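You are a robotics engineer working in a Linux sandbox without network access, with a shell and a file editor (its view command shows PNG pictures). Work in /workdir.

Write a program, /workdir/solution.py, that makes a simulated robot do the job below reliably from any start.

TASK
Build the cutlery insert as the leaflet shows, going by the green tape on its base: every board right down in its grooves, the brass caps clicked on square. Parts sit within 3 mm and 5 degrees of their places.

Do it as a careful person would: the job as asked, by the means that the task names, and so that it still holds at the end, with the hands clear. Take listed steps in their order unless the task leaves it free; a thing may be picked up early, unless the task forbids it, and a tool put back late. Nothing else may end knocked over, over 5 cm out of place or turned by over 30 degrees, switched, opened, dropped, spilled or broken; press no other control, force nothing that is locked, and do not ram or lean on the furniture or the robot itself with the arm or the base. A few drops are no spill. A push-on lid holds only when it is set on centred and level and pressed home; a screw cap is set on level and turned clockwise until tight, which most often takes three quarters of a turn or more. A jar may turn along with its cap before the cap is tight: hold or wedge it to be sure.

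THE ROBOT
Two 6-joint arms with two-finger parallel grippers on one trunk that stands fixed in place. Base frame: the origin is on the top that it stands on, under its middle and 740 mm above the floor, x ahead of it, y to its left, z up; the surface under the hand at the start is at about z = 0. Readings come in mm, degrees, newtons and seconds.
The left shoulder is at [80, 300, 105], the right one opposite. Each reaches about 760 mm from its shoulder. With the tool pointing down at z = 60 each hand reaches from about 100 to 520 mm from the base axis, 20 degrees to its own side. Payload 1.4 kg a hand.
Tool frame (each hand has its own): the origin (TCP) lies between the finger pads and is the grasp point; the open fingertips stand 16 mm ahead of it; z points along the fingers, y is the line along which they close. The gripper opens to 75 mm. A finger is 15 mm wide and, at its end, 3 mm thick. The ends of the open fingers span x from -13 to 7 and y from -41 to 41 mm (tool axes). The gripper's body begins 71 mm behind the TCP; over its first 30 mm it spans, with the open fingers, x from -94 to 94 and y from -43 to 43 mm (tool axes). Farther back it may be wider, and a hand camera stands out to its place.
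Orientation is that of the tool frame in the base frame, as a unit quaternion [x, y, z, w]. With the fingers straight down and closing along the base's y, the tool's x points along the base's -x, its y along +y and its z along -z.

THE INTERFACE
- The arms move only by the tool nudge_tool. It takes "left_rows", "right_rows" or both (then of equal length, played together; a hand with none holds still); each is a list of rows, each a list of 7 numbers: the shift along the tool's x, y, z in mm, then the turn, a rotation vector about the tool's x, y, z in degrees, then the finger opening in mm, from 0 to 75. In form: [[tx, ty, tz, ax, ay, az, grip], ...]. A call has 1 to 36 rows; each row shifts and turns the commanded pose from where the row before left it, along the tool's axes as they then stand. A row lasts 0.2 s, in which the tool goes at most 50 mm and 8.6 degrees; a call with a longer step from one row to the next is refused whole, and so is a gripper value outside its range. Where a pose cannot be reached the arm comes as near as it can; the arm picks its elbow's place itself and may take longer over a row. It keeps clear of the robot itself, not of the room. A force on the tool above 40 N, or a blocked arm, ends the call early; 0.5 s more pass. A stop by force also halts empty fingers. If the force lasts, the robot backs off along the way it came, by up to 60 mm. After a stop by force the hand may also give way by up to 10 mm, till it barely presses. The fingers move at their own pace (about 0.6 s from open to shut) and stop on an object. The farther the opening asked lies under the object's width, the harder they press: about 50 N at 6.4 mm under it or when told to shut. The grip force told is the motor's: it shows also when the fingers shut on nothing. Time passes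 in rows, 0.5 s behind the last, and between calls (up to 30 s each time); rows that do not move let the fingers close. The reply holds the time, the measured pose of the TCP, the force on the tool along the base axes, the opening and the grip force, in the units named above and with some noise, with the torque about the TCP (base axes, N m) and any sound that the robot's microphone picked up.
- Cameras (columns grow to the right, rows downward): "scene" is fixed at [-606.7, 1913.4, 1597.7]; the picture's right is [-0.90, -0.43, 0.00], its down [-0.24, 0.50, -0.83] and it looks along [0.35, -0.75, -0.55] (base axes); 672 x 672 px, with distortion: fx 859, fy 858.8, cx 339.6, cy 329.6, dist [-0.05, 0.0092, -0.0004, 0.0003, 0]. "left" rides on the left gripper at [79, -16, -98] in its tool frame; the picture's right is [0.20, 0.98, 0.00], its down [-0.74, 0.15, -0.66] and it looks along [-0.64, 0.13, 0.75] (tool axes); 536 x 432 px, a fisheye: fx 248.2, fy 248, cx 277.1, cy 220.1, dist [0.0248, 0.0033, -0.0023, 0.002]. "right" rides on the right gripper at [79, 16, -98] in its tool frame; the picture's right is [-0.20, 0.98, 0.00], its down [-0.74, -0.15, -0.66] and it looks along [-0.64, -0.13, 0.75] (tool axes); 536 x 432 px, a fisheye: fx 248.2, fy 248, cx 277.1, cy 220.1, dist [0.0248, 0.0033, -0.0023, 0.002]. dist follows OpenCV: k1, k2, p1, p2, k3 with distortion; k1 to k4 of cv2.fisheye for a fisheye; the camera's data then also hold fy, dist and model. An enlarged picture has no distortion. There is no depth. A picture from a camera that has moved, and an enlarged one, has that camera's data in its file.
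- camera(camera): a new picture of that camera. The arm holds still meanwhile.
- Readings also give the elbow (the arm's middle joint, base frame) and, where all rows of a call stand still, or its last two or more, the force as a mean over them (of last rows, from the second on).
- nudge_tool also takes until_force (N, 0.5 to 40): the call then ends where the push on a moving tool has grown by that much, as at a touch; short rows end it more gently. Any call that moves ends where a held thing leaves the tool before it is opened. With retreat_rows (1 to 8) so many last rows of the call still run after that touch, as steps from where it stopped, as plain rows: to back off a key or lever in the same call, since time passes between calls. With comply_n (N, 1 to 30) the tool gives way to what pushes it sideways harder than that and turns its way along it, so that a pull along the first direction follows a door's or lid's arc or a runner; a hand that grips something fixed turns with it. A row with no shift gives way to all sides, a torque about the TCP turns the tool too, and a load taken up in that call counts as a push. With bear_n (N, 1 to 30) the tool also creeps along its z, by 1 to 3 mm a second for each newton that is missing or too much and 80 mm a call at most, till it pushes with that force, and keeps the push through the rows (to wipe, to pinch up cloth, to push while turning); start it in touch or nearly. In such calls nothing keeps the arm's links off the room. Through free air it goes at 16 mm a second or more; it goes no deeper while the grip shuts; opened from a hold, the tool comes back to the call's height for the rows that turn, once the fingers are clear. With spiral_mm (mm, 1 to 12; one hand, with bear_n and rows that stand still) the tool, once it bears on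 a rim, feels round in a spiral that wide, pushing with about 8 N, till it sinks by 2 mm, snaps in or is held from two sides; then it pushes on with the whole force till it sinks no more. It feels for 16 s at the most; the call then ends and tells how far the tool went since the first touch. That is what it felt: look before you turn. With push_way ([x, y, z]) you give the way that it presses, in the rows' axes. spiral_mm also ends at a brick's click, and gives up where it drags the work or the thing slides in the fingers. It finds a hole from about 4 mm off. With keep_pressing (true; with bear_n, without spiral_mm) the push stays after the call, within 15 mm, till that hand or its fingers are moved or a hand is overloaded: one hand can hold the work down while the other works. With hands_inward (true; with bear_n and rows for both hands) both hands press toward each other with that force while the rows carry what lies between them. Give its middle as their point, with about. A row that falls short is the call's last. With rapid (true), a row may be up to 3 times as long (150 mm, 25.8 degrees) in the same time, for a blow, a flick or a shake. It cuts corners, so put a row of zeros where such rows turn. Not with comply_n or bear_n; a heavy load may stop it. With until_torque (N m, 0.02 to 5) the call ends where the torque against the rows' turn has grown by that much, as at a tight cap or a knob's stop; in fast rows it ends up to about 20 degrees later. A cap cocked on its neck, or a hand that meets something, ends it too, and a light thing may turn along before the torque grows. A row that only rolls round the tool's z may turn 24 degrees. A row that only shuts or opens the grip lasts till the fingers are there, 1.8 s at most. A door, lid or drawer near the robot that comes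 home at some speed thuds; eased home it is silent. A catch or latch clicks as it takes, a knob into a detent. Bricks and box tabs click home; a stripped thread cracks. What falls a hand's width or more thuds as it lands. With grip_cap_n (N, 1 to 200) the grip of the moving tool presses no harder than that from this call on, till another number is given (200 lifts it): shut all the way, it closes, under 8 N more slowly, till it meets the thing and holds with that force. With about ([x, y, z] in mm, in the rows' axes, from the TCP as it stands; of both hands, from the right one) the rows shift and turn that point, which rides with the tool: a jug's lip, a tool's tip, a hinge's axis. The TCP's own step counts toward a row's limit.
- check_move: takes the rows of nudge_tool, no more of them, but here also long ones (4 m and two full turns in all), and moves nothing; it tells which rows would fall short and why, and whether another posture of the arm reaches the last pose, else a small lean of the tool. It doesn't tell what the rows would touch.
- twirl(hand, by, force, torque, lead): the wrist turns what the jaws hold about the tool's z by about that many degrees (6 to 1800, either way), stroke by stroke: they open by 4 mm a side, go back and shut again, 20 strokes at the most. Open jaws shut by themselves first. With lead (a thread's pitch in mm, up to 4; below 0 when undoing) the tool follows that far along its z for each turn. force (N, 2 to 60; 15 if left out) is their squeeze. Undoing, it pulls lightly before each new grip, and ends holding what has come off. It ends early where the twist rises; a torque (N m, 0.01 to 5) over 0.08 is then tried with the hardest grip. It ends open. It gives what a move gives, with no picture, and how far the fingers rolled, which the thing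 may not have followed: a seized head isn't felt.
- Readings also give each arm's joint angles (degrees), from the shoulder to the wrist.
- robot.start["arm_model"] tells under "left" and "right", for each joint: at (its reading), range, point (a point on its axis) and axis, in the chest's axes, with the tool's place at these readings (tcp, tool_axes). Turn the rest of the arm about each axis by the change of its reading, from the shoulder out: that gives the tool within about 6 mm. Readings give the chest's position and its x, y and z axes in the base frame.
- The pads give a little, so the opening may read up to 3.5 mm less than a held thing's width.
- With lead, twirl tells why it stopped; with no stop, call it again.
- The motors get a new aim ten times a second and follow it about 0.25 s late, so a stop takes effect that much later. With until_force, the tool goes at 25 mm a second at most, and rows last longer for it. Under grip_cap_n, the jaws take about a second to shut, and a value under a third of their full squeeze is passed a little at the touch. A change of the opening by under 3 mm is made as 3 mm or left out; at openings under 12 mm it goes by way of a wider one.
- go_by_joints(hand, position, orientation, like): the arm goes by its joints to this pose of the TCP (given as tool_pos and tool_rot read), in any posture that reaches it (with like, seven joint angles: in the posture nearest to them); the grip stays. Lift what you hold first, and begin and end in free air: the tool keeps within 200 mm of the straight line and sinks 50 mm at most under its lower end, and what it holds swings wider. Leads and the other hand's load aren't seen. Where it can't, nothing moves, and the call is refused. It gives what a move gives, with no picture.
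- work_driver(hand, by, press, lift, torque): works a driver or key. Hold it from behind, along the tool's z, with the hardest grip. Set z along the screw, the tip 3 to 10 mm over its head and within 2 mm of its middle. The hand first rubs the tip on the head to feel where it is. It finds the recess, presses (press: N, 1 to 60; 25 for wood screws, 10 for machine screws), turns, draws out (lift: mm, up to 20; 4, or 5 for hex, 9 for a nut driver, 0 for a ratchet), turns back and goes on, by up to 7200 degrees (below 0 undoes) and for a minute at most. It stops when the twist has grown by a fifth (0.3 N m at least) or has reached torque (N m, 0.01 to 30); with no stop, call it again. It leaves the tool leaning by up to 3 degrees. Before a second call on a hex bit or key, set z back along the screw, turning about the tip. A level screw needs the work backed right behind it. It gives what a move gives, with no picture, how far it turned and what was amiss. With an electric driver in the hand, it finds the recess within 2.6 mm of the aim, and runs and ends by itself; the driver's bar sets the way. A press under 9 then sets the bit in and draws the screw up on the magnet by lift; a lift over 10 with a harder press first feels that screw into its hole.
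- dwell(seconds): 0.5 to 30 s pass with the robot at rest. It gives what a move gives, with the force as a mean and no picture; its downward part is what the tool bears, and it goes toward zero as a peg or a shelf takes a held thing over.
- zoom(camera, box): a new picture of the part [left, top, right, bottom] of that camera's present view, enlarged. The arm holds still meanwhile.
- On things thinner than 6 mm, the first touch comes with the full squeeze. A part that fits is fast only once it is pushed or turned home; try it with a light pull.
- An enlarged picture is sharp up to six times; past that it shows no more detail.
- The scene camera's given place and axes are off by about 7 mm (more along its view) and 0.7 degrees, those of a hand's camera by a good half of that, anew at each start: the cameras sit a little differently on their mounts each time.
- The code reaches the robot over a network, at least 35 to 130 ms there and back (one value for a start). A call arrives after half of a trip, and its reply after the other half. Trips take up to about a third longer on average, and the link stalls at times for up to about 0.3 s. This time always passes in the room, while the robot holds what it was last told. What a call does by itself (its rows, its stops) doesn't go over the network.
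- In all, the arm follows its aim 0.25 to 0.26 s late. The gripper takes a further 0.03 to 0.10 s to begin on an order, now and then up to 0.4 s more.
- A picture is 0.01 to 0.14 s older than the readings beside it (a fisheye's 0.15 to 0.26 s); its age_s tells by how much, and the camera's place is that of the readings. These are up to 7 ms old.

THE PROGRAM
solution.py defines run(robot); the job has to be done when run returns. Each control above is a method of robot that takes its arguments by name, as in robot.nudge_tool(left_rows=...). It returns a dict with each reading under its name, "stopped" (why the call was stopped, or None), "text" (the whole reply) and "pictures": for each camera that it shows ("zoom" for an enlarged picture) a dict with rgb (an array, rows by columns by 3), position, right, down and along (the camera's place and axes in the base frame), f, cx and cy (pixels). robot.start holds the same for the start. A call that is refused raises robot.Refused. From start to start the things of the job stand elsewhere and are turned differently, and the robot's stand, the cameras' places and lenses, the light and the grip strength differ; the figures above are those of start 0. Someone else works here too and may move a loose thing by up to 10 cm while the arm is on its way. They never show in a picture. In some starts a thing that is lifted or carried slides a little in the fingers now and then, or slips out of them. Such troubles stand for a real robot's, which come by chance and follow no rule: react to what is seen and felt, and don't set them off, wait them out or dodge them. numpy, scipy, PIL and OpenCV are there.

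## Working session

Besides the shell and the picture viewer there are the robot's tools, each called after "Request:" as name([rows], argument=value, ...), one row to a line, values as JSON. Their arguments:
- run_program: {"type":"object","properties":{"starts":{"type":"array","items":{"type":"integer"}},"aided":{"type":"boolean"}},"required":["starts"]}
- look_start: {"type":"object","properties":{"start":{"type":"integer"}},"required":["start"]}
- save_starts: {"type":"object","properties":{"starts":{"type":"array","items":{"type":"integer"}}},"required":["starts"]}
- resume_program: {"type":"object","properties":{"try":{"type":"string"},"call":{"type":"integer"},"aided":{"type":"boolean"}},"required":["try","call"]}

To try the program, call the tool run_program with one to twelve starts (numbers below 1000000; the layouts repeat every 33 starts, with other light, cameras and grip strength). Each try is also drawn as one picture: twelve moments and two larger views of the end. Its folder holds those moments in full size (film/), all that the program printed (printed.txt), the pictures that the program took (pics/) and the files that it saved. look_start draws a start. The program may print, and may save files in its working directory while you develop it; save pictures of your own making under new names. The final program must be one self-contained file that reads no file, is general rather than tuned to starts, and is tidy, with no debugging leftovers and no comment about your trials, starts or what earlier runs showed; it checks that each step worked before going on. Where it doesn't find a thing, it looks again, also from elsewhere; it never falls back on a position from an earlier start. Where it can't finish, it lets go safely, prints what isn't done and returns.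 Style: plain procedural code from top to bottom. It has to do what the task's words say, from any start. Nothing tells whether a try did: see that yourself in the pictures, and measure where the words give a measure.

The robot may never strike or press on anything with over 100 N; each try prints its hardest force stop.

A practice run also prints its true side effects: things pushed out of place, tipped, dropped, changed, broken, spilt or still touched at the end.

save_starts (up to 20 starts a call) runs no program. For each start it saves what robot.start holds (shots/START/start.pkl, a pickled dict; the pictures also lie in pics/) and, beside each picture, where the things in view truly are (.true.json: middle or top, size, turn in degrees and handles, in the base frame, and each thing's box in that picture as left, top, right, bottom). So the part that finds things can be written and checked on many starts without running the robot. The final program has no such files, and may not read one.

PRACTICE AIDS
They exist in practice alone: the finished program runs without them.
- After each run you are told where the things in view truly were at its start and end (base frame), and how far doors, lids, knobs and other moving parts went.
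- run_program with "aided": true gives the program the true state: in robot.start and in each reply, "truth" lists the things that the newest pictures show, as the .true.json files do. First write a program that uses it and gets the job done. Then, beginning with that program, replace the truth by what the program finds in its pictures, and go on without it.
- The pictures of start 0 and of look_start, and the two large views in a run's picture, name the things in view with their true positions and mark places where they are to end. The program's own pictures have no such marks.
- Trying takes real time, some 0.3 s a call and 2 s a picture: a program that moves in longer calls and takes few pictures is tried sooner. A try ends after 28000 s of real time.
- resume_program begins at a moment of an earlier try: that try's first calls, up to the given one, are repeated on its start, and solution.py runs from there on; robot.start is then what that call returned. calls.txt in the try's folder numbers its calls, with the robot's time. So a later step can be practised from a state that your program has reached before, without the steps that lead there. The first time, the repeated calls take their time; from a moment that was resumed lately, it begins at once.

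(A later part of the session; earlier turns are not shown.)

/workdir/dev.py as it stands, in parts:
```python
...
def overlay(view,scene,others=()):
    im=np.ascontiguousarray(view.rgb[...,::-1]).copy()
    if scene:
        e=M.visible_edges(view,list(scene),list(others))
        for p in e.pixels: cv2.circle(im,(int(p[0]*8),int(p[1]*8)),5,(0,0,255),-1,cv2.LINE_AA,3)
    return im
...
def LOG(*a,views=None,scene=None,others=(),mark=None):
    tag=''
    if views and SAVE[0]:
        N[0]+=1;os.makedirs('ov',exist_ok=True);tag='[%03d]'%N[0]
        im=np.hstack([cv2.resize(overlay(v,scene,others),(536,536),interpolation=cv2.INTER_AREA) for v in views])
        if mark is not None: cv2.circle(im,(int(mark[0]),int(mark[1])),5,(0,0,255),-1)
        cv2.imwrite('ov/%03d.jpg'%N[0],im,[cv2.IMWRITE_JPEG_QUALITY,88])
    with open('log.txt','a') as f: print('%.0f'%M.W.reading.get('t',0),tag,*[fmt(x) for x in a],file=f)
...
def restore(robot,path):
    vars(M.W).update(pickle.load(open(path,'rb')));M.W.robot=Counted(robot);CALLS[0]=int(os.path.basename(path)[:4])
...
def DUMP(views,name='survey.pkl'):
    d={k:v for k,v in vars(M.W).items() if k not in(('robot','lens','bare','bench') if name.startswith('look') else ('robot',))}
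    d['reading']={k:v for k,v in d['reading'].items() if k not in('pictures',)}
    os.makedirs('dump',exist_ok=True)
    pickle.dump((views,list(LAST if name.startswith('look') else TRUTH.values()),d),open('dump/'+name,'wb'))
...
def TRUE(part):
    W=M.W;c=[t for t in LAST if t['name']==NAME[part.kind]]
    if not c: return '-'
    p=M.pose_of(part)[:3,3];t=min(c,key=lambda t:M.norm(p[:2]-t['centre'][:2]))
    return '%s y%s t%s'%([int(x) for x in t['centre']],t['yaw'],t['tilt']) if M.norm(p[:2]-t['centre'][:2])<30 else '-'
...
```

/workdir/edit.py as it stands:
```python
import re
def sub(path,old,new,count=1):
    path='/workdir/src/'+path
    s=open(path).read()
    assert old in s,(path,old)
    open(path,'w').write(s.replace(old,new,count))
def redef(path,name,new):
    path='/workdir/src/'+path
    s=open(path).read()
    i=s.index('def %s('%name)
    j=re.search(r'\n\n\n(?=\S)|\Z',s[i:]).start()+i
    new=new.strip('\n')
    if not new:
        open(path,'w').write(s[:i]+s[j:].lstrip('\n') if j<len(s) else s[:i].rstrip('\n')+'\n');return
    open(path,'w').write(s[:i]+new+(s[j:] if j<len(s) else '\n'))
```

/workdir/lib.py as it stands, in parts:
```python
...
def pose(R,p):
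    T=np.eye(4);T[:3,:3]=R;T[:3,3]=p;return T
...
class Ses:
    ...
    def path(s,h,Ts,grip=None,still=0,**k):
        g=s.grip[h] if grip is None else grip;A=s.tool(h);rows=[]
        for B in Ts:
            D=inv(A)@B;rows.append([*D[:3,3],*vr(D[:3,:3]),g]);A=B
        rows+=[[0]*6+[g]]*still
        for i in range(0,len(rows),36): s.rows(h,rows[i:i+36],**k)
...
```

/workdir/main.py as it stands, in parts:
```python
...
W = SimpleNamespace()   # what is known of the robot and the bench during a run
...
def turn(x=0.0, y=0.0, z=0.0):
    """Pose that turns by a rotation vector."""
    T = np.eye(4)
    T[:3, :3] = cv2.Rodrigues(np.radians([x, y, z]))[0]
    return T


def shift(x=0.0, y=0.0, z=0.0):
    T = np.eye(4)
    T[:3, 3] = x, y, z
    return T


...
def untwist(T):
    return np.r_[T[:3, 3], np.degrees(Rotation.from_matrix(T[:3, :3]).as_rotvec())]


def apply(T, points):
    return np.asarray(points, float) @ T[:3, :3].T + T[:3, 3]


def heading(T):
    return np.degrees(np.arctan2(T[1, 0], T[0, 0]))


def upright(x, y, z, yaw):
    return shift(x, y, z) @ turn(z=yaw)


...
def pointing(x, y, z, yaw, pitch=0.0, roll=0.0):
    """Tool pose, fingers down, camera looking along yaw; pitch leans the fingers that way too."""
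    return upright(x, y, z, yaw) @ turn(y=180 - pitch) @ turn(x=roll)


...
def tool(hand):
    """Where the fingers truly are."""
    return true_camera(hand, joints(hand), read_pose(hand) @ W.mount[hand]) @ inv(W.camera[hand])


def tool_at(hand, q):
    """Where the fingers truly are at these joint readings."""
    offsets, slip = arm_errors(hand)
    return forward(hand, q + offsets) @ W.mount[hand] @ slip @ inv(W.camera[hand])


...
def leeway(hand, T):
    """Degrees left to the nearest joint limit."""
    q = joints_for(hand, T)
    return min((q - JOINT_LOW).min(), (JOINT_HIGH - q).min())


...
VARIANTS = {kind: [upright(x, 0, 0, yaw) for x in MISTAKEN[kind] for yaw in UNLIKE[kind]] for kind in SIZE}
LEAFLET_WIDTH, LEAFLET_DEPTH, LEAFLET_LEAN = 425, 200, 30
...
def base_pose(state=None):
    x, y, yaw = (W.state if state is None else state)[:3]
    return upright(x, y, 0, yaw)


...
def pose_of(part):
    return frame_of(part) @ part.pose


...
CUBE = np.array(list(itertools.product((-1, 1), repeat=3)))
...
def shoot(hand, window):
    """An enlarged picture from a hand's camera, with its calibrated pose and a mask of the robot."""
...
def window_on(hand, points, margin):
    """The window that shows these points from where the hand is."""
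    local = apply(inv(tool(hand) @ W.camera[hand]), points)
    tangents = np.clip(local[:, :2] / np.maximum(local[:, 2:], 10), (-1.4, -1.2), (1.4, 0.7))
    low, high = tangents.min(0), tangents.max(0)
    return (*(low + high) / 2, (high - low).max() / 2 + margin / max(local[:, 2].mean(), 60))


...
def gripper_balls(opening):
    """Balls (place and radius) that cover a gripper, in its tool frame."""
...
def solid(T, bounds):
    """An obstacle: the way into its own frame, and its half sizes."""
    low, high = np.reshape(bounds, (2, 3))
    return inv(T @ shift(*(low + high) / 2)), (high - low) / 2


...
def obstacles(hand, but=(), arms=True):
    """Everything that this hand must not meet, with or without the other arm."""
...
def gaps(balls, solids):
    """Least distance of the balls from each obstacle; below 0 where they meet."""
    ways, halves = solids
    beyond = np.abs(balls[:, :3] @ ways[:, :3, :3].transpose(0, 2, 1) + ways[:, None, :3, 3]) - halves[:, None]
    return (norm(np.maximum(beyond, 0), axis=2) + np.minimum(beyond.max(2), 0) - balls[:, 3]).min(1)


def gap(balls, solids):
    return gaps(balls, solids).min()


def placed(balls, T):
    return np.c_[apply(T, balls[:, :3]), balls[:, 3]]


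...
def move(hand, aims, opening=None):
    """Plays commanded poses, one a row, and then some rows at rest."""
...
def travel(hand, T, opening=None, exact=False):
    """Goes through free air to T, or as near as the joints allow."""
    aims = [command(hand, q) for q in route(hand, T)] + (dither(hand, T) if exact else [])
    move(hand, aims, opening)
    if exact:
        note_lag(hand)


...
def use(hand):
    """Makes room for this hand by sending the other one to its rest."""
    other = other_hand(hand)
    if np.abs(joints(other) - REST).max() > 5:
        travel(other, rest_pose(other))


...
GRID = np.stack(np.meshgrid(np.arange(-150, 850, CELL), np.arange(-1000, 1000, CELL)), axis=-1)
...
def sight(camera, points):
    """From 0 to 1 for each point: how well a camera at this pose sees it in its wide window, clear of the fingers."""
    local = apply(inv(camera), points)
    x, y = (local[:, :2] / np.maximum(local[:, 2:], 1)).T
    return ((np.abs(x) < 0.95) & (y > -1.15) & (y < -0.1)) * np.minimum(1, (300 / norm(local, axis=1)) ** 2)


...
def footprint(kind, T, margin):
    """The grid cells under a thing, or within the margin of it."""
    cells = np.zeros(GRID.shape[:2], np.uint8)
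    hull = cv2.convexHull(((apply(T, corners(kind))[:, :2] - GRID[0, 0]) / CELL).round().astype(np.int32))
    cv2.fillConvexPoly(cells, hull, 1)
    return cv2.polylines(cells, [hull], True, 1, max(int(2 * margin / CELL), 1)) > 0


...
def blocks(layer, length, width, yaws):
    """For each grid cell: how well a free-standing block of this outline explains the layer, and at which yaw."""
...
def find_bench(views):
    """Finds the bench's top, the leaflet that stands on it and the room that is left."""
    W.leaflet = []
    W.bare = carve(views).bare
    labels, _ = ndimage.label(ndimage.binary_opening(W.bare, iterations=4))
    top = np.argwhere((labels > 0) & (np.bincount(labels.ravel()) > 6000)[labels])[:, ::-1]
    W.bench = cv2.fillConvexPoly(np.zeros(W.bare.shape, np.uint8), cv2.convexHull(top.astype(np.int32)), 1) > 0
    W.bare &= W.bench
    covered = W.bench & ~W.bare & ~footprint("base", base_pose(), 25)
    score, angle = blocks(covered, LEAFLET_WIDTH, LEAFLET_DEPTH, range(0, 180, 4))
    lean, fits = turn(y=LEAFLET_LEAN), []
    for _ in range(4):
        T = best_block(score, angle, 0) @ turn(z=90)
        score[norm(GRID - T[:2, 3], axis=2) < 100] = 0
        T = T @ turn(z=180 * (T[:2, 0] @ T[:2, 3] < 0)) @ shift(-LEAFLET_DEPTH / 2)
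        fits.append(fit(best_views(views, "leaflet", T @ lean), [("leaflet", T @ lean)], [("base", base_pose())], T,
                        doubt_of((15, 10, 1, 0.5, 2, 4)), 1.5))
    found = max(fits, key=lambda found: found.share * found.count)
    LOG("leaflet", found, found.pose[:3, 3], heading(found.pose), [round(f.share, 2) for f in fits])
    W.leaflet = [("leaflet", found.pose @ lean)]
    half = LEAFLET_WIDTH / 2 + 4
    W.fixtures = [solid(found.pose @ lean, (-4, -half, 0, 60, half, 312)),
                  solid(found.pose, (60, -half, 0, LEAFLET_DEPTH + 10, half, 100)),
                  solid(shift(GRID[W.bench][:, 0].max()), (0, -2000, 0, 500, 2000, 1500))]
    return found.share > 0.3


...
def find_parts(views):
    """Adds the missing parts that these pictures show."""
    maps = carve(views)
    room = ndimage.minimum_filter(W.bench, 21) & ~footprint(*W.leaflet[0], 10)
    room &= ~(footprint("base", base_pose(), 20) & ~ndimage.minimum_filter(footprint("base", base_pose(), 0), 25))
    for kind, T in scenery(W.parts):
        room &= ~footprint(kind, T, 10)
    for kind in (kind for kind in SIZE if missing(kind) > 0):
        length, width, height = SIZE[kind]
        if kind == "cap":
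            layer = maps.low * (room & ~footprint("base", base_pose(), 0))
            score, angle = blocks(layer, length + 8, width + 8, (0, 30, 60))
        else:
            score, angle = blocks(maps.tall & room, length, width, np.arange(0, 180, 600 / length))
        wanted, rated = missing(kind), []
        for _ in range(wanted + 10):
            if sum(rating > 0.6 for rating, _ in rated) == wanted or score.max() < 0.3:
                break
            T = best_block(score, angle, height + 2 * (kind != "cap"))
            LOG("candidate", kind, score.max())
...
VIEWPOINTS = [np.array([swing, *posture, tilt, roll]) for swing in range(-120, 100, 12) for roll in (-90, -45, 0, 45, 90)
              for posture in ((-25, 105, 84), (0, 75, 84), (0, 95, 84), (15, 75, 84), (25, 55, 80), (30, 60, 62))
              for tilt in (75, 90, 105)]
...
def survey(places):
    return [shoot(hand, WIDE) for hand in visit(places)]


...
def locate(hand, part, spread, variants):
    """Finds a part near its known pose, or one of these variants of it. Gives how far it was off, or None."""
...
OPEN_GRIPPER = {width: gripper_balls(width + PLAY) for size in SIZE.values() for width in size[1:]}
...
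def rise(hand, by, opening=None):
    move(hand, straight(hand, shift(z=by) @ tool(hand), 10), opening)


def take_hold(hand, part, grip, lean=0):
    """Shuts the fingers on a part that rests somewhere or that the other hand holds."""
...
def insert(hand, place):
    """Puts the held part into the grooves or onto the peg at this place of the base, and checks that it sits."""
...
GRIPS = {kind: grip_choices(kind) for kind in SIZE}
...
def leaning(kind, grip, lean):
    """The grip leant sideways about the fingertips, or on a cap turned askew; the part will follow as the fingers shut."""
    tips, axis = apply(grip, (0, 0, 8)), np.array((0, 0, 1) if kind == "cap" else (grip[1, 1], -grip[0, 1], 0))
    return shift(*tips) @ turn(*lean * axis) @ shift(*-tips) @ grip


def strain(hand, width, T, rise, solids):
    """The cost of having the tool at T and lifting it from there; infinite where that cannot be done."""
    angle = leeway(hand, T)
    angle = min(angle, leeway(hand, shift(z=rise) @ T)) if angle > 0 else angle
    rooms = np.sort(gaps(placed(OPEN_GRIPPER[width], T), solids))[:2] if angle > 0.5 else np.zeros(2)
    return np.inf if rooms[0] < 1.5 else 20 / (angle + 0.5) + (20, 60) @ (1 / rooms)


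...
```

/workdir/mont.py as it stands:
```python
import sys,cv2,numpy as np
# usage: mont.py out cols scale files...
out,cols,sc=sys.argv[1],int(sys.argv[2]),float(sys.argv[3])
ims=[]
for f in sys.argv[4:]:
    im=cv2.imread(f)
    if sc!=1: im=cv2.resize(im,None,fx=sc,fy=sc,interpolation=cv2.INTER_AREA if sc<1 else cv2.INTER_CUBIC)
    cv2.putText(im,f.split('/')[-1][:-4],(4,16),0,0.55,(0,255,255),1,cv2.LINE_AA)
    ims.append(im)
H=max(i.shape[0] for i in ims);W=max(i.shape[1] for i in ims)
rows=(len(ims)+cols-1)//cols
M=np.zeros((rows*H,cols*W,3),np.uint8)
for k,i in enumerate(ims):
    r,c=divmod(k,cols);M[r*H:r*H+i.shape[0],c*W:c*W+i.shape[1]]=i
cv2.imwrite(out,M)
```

View /tmp/m.jpg

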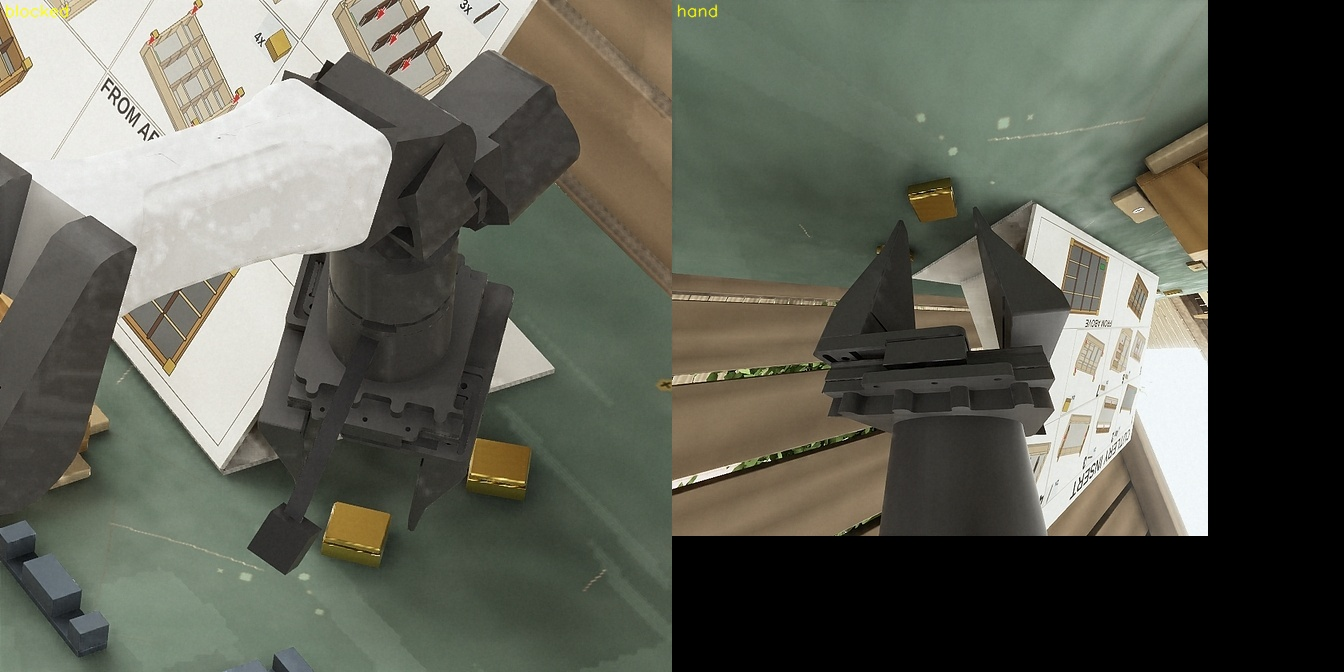

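```bash
cd /workdir; cat /tmp/dry.txt
```

```text
016_start10 {} leaf [218.  17.] 5 caps [[189, -246], [236, 448], [116, -287], [226, 351]]
   loL loL shL shL* shL diL diR diR slR slR slR slR* slL slR slR slR
     caR caL caR caL
     caR caL caL caR
     caR caL caL caR
     caR caL caR caL
016_start17 {} leaf [182.   3.] -2 caps [[159, 376], [154, -272], [188, 447], [309, -277]]
   loR loR shR shR diR diL24 diR* diR slR slR slR slR slR slR slR
     caL caR caL caR16
     caL caR caL caR-8
     caL caR caL caR-32
     caL caR caL FAIL neither hand can bring a cap to its place [[639.0, -531.0, 71.0]]
016_start7 {} leaf [222.  14.] -6 caps [[162, 392], [224, -322], [288, 294], [302, -266]]
   loL loL* loR shL* shR shL* shL diL diR diR slR slR slR slR slR slR slR
     caL caR caL caR24
     caL caR caL caR
     caL caR caL caR
     caL caR caL caR-24
017_start2 {} leaf [235.   8.] 5 caps [[182, -267], [286, -267], [92, 491], [276, 356]]
   loL loL shL shL* shL diL diR diR slR slR slR slR* slL slR slR slR
     caL caR caL caR
     caL caR caL caR
     caL caR caL caR
     caL caR caL caR
017_start7 {} leaf [224.  14.] -7 caps [[161, 392], [223, -321], [287, 293], [305, -264]]
   loL loL* loR shL* shR shL* shL diL diR diR slR slR slR slR slR slR slR
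     caL caR caL caR24
     caL caR caL caR
     caL caR caL caR
     caL caR caL caR-24
021_start2 {} leaf [235.   9.] 6 caps [[187, -269], [277, 358], [284, -263], [91, 491]]
   loL loL shL shL* shL diL diR diR slR slR slR slR* slL slR slR slR
     caL caR caL caR
     caL caR caL caR
     caL caR caL caR
     caL caR caL caR
021_start3 {} leaf [193. -34.] 0 caps [[212, -315], [255, 384], [298, -305], [222, 472]]
   loL loL shL shL* shL diL diR diL slR slL slR FAIL neither hand can bring a slat to its place [[441.0, -236.0, 92.0], [265.0, -242.0, 92.0], [309.0, -240.0, 92.0], [452.0, 23.0, 94.0]]
     caR caL caL caR
     caR caL caL caR-16
     caR caL caL caR24
     caL caR caL caR
022_start0 {} leaf [173. -33.] -2 caps [[296, 322], [165, 404], [230, -304], [270, -365]]
   loR loL shL* shR shL* shL diR diR diL slR slR slR slR slR slR slR
     caL caR caL caR
     caL caR caR caL
     caL caR caR caL
     caL caR caL caR-16
022_start5 {} leaf [202.  -6.] 10 caps [[167, -247], [157, 411], [292, 367], [245, -340]]
   loL loL shL shL* shL diL diR diL slR slR slR slR* slL slR slR slR
     caL caR caR caL
     caL caR caR caL
```

```bash
cd /workdir && python3 - <<'E'
from edit import *
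sub('55_find.py','''    half = LEAFLET_WIDTH / 2 + 4
    W.fixtures = [solid(found.pose @ lean, (-4, -half, 0, 60, half, 312)),''','''    half = LEAFLET_WIDTH / 2 + 8
    W.fixtures = [solid(found.pose @ lean, (-13, -half, 0, 60, half, 315)),''')
sub('55_find.py','''    room = ndimage.minimum_filter(W.bench, 21) & ~footprint(*W.leaflet[0], 10)
    room &= ~(footprint("base", base_pose(), 20) & ~ndimage.minimum_filter(footprint("base", base_pose(), 0), 25))
''','''    room = ndimage.minimum_filter(W.bench, 21) & ~footprint(*W.leaflet[0], 10) & ~footprint("base", base_pose(), 20)
''')
sub('55_find.py','''            layer = maps.low * (room & ~footprint("base", base_pose(), 0))
            score, angle = blocks(layer, length + 8, width + 8, (0, 30, 60))''','''            score, angle = blocks(maps.low * room, length + 8, width + 8, (0, 30, 60))''')
E
sh build.sh; tail -13 /tmp/dry.txt; cat > /tmp/c3.py <<'E'
import sys; sys.path.insert(0,'/workdir')
import os,glob,time; os.makedirs('/tmp/w',exist_ok=True); os.chdir('/tmp/w')
import main as M, dev, pickle, numpy as np, cv2
from main import *
dev.SAVE[0]=False
V,TR,Wd=pickle.load(open('/workdir/runs/016_start17/survey.pkl','rb'))
vars(W).update(Wd);W.parts=[];W.reading={};W.tint=getattr(W,'tint',{});W.chance=np.random.default_rng(0)
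find_bench(V); print('bench x',GRID[W.bench][:,0].max(),'leaf',W.leaflet[0][1][:3,3],'base',W.state[:3])
P=upright(639,-531,12,71)
S=obstacles('right',arms=False)
for yaw in range(120,200,10):
  for pitch in range(21,50,6):
    T=shift(639,-531,12+pitch/13-8)@turn(z=yaw+180)@turn(y=180-pitch)@shift(z=-16); gs=gaps(placed(OPEN_GRIPPER[28],T),S)
    if leeway('right',T)>-3: print(yaw,pitch,'lee %.1f %.1f'%(leeway('right',T),leeway('right',shift(z=20)@T)),'gap %.1f'%min(gs[1:]),np.argmin(gs[1:])+1-len(gs),'floor %.1f'%gs[0])
E
python3 /tmp/c3.py
```

```text
     caL caR caL caR-16
022_start5 {} leaf [202.  -6.] 10 caps [[167, -247], [157, 411], [292, 367], [245, -340]]
   loL loL shL shL* shL diL diR diL slR slR slR slR* slL slR slR slR
     caL caR caR caL
     caL caR caR caL
     caL caR caR caL
     caL caR caR caL
024_start3 {'slat': 1} leaf [191. -33.] 0 caps [[220, -319], [255, 383], [221, 471], [301, -304]]
   loL loL shL shL* shL diL diR diL FAIL a slat is missing [[486.0, -234.0, 92.0], [442.0, -235.0, 92.0], [220.0, -242.0, 92.0], [398.0, -237.0, 92.0], [263.0, -240.0, 92.0], [310.0, -240.0, 92.0]]
     caR caL caL caR
     caR caL caL caR-16
     caR caL caL caR24
     caR caL caL caR
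bench x 794.0 leaf [ 514.59 -250.6    -1.07] base [ 332.52 -251.95   -0.42]
120 45 lee 15.2 9.3 gap -53.6 -3 floor 3.9
130 39 lee 6.7 -6.0 gap -53.4 -3 floor 3.9
130 45 lee 27.7 24.0 gap -57.9 -3 floor 3.9
140 39 lee 17.2 11.4 gap -36.9 -3 floor 3.9
140 45 lee 34.6 31.4 gap -42.2 -3 floor 3.9
150 39 lee 21.7 16.9 gap -27.6 -3 floor 3.9
150 45 lee 38.1 35.2 gap -31.2 -3 floor 3.9
160 39 lee 22.8 18.1 gap -22.5 -3 floor 3.9
160 45 lee 39.0 36.1 gap -24.9 -3 floor 3.9
170 39 lee 20.6 15.6 gap -15.6 -3 floor 3.9
170 45 lee 37.3 34.2 gap -16.7 -3 floor 3.9
180 39 lee 14.6 8.1 gap -8.9 -3 floor 3.9
180 45 lee 32.7 29.4 gap -8.4 -3 floor 3.9
190 39 lee -0.7 -11.0 gap -6.2 -3 floor 3.9
190 45 lee 24.4 20.2 gap -3.7 -3 floor 3.9
```

```bash
cd /workdir && python3 - <<'E'
from edit import *
sub('55_find.py','''    half = LEAFLET_WIDTH / 2 + 8
    W.fixtures = [solid(found.pose @ lean, (-13, -half, 0, 60, half, 315)),''','''    half = LEAFLET_WIDTH / 2 + 4
    W.fixtures = [solid(found.pose @ lean, (-7, -half, 0, 60, half, 315)),''')
sub('70_plan.py','(20, 60) @ (1 / rooms)','(20, 120) @ (1 / rooms)')
E
sh build.sh; cat > solution.py <<'E'
import sys; sys.path.insert(0,'/workdir')
import main,pickle,cv2
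from main import *
import dev
from dev import LOG
def run(robot):
    dev.restore(robot,'/workdir/runs/024_start3/ck/0895.pkl'); W.mishaps=0
    h='left'; use(h)
    part=min((p for p in W.parts if p.kind=='cap'),key=lambda p:norm(pose_of(p)[:2,3]-(564,630)))
    for skew in (12,24,36,-44,0):
        S=obstacles(h,but=[part],arms=False)
        c,g,sk=min(((c+strain(h,28,pose_of(part)@leaning('cap',g,sk),20,S),g,sk) for c,g in GRIPS['cap'] for sk in (skew,-skew)),key=lambda e:e[0])
        LOG('SKEW',sk,c,np.degrees(np.arcsin(g[2,0])),heading(pose_of(part)))
        P=part.pose.copy()
        try: take_hold(h,part,g,sk); LOG('held ok')
        except Trouble as t: LOG('T',t)
        move(h,[],0); LOG('opening',W.reading[h+'_opening'])
        cv2.imwrite('skew%d.jpg'%skew,shoot(h,window_on(h,apply(tool(h),CUBE*20+(0,0,16)),10)).rgb[...,::-1])
        if skew==0: break
        move(h,[],48)
        if W.held[h]: part.pose=inv(base_pose())@upright(*pose_of(part)[:2,3],12,heading(pose_of(part)))
        W.held[h]=None; rise(h,50)
        LOG('after',locate(h,part,(7,7,2,1,1,8),VARIANTS['cap']),heading(pose_of(part)),dev.TRUE(part))
    rise(h,60)
    best=max(((leeway(h,T),T) for T in [pointing(x,y,z,yaw,p) for x in (260,320) for y in (60,100) for z in (200,260) for yaw in (-90,-70,-50) for p in (80,90,100)]),key=lambda e:min(e[0],10)-abs(e[1][0,2]))
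    LOG('show',best[0],untwist(best[1])); travel(h,best[1])
    C=apply(tool(h),(0,0,20)); n=tool(h)[:3,2]
    opts=[]
    for q in VIEWPOINTS+[np.array([s,u,e,j4,j5,j6]) for s in range(-40,60,15) for u in (-25,0,20) for e in (90,110,130) for j4 in (0,30,60) for j5 in (50,90,130) for j6 in (-90,-45,0,45,90)]:
        T=tool_at('right',q); cam=T@W.camera['right']; d=cam[:3,3]-C
        if sight(cam,C[None])[0]>0.5 and d@n/norm(d)>0.6 and gap(placed(gripper_balls(75),T),obstacles('right'))>50: opts.append((d@n/norm(d)-norm(d)/1000,q))
    opts.sort(key=lambda e:-e[0]); LOG(len(opts))
    for k in (0,len(opts)//2):
        travel('right',tool_at('right',opts[k][1]),75)
        v=shoot('right',window_on('right',apply(tool(h),CUBE*18+(0,0,16)),12)); cv2.imwrite('under%d.jpg'%(k>0),dev.overlay(v,[('cap',pose_of(part))]))
        dev.DUMP([v],'lookunder%d.pkl'%(k>0))
E
```

```text
(no output)
```

Request:
resume_program(try="024_start3", call=895, aided=true)

```text
start 3: the program ran to its end; ended at 1835 s after 72 calls; force stops 0; side effects: wd cap1 is still touched; picture: runs/027_start3/film.png
truly, at the start (base frame, mm): long oak wall middle [365.0, 412.0, 29.0], turned 0.0 degrees; short oak wall middle [320.0, 498.0, 29.0], turned 0.0 degrees; long oak wall middle [365.0, 455.0, 29.0], turned 0.0 degrees; short oak wall middle [320.0, 541.0, 29.0], turned 0.0 degrees; walnut divider middle [147.0, 627.0, 23.0], turned -1.0 degrees; walnut divider middle [320.0, -112.0, 27.0], turned 0.0 degrees; walnut divider middle [320.0, -155.0, 27.0], turned 0.0 degrees; beech slat middle [210.0, -245.0, 27.0], turned -90.0 degrees; beech slat middle [254.0, -245.0, 27.0], turned -90.0 degrees; beech slat middle [298.0, -245.0, 27.0], turned -90.0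 degrees; beech slat middle [342.0, -245.0, 27.0], turned -90.0 degrees; beech slat middle [386.0, -245.0, 27.0], turned -90.0 degrees; beech slat middle [430.0, -245.0, 27.0], turned -90.0 degrees; beech slat middle [474.0, -245.0, 27.0], turned -90.0 degrees; brass corner cap middle [594.0, 529.0, 6.0], turned -152.0 degrees; brass corner cap middle [564.0, 614.0, 6.0], turned 12.0 degrees
truly, at the end (base frame, mm): long oak wall middle [467.0, 150.0, 33.0], turned 90.0 degrees; short oak wall middle [340.0, -38.0, 33.0], turned 0.0 degrees; long oak wall middle [211.0, 150.0, 33.0], turned -90.0 degrees; short oak wall middle [339.0, 338.0, 33.0], turned -180.0 degrees; walnut divider middle [339.0, 244.0, 31.0], turned 0.0 degrees; walnut divider middle [340.0, 150.0, 31.0], turned 0.0 degrees; walnut divider middle [339.0, 56.0, 31.0], turned 0.0 degrees; beech slat middle [399.0, 197.0, 31.0], turned -90.0 degrees; beech slat middle [399.0, 291.0, 31.0], turned -90.0 degrees; beech slat middle [280.0, 9.0, 31.0], turned -90.0 degrees; beech slat middle [340.0, 9.0, 31.0], turned -90.0 degrees; beech slat middle [279.0, 104.0, 31.0], turned -90.0 degrees; beech slat middle [399.0, 102.0, 31.0], turned -90.0 degrees; beech slat middle [399.0, 9.0, 31.0], turned -90.0 degrees; brass corner cap middle [594.0, 529.0, 6.0], turned -152.0 degrees; brass corner cap middle [258.0, 42.0, 194.0], turned -90.0 degrees
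```

```bash
cd /workdir; cat runs/027_start3/log.txt | grep -v "part cap" | cut -c1-200 | head -50; cd runs/027_start3; python3 /workdir/mont.py /tmp/m.jpg 4 0.7 skew12.jpg skew24.jpg skew36.jpg skew-44.jpg skew0.jpg under0.jpg under1.jpg
```

```text
1723  SKEW 12 23.38 -30.00 18.71
1723  route left 21 -2.68 37 [-79.7 -10.4  85.5  79.7  89.9   0.2] [-33.42  65.65  24.    69.64  87.62  -2.6 ]
1734  T a cap is not where it was
1737  opening 0.00
1741  after [ 7.95  0.24  3.11  0.18 -0.52 -2.18] 16.53 -
1741  SKEW 24 23.80 -33.00 16.53
1741  route left 21 -0.06 5 [-33.4  61.2  20.6  75.   87.7  -2.2] [-32.25  65.57  24.    66.27  93.33   6.8 ]
1750  T a cap is no longer to be seen below the fingers
1752  opening 0.00
1756  after [-1.43 -1.21 -0.4   0.7  -0.18  0.4 ] 14.10 -
1756  SKEW 36 23.38 -33.00 14.10
1766  down [ 1.71 -0.18  2.09 -0.17  0.54  0.26] F [ 0.7 -0.4  0.4] 47.60 
1768  shut [ 0.72 -0.83  2.6  -0.06  0.3   0.28] F [ 0.   0.4 -0.3] 37.70 
1769  T the fingers did not shut on a cap
1771  opening 37.70
1774  after [-0.18  1.58  0.17  0.27  0.43  1.77] 16.36 -
1774  SKEW 44 24.59 -33.00 16.36
1784  down [ 2.88  1.28  2.75 -0.46  0.73  0.11] F [0.3 0.2 1.1] 47.60 
1785  shut [ 2.8   1.43  2.71 -0.33  0.52  0.17] F [1.1 0.6 0.8] 38.20 
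1787  T the fingers did not shut on a cap
1788  opening 38.20
1792  after [2.87 3.4  1.6  0.09 0.05 0.08] 15.97 -
1792  SKEW 0 22.94 -33.00 15.97
1804  down [1.71 0.29 1.31 0.46 0.7  0.05] F [0.8 1.  1. ] 48.40 
1806  shut [1.18 0.02 1.93 0.37 0.44 0.06] F [0.4 1.  0.5] 27.30 
1806  held ok
1808  opening 27.30
1810  show 22.48 [260.    60.   200.    76.58  76.58 -64.26]
1810  route left 21 -3.27 40 [-35.1  61.3  26.8  60.2  79.3 -17.4] [ 24.27 -27.53 138.41   3.22  24.48 -22.36]
1821  49
```

View /tmp/m.jpg

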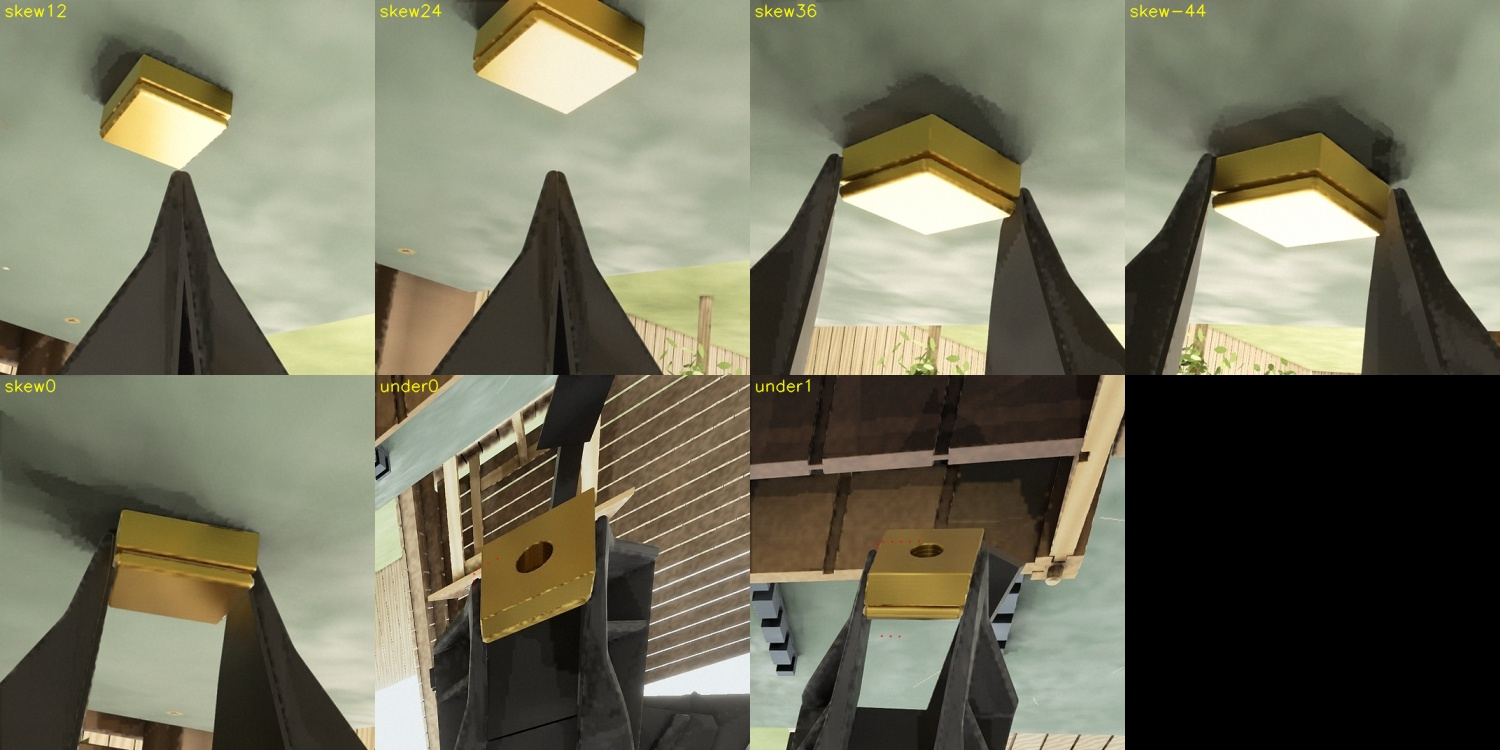

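```bash
cd /workdir; ls; wc -l src/*.py
```

```text
__pycache__
bench.py
build.sh
dev.py
edit.py
lg.sh
lib.py
main.py
mont.py
pics
runs
shots
sol_full.py
solution.py
src
src_017
src_021
src_024
start0
vis.py
  152 src/10_head.py
  134 src/20_parts.py
  248 src/30_vision.py
   93 src/35_space.py
  163 src/40_motion.py
  129 src/50_calibrate.py
  248 src/55_find.py
  122 src/56_fallen.py
  101 src/58_look.py
  320 src/60_handle.py
  130 src/70_plan.py
   85 src/80_mend.py
  102 src/90_run.py
 2027 total
```

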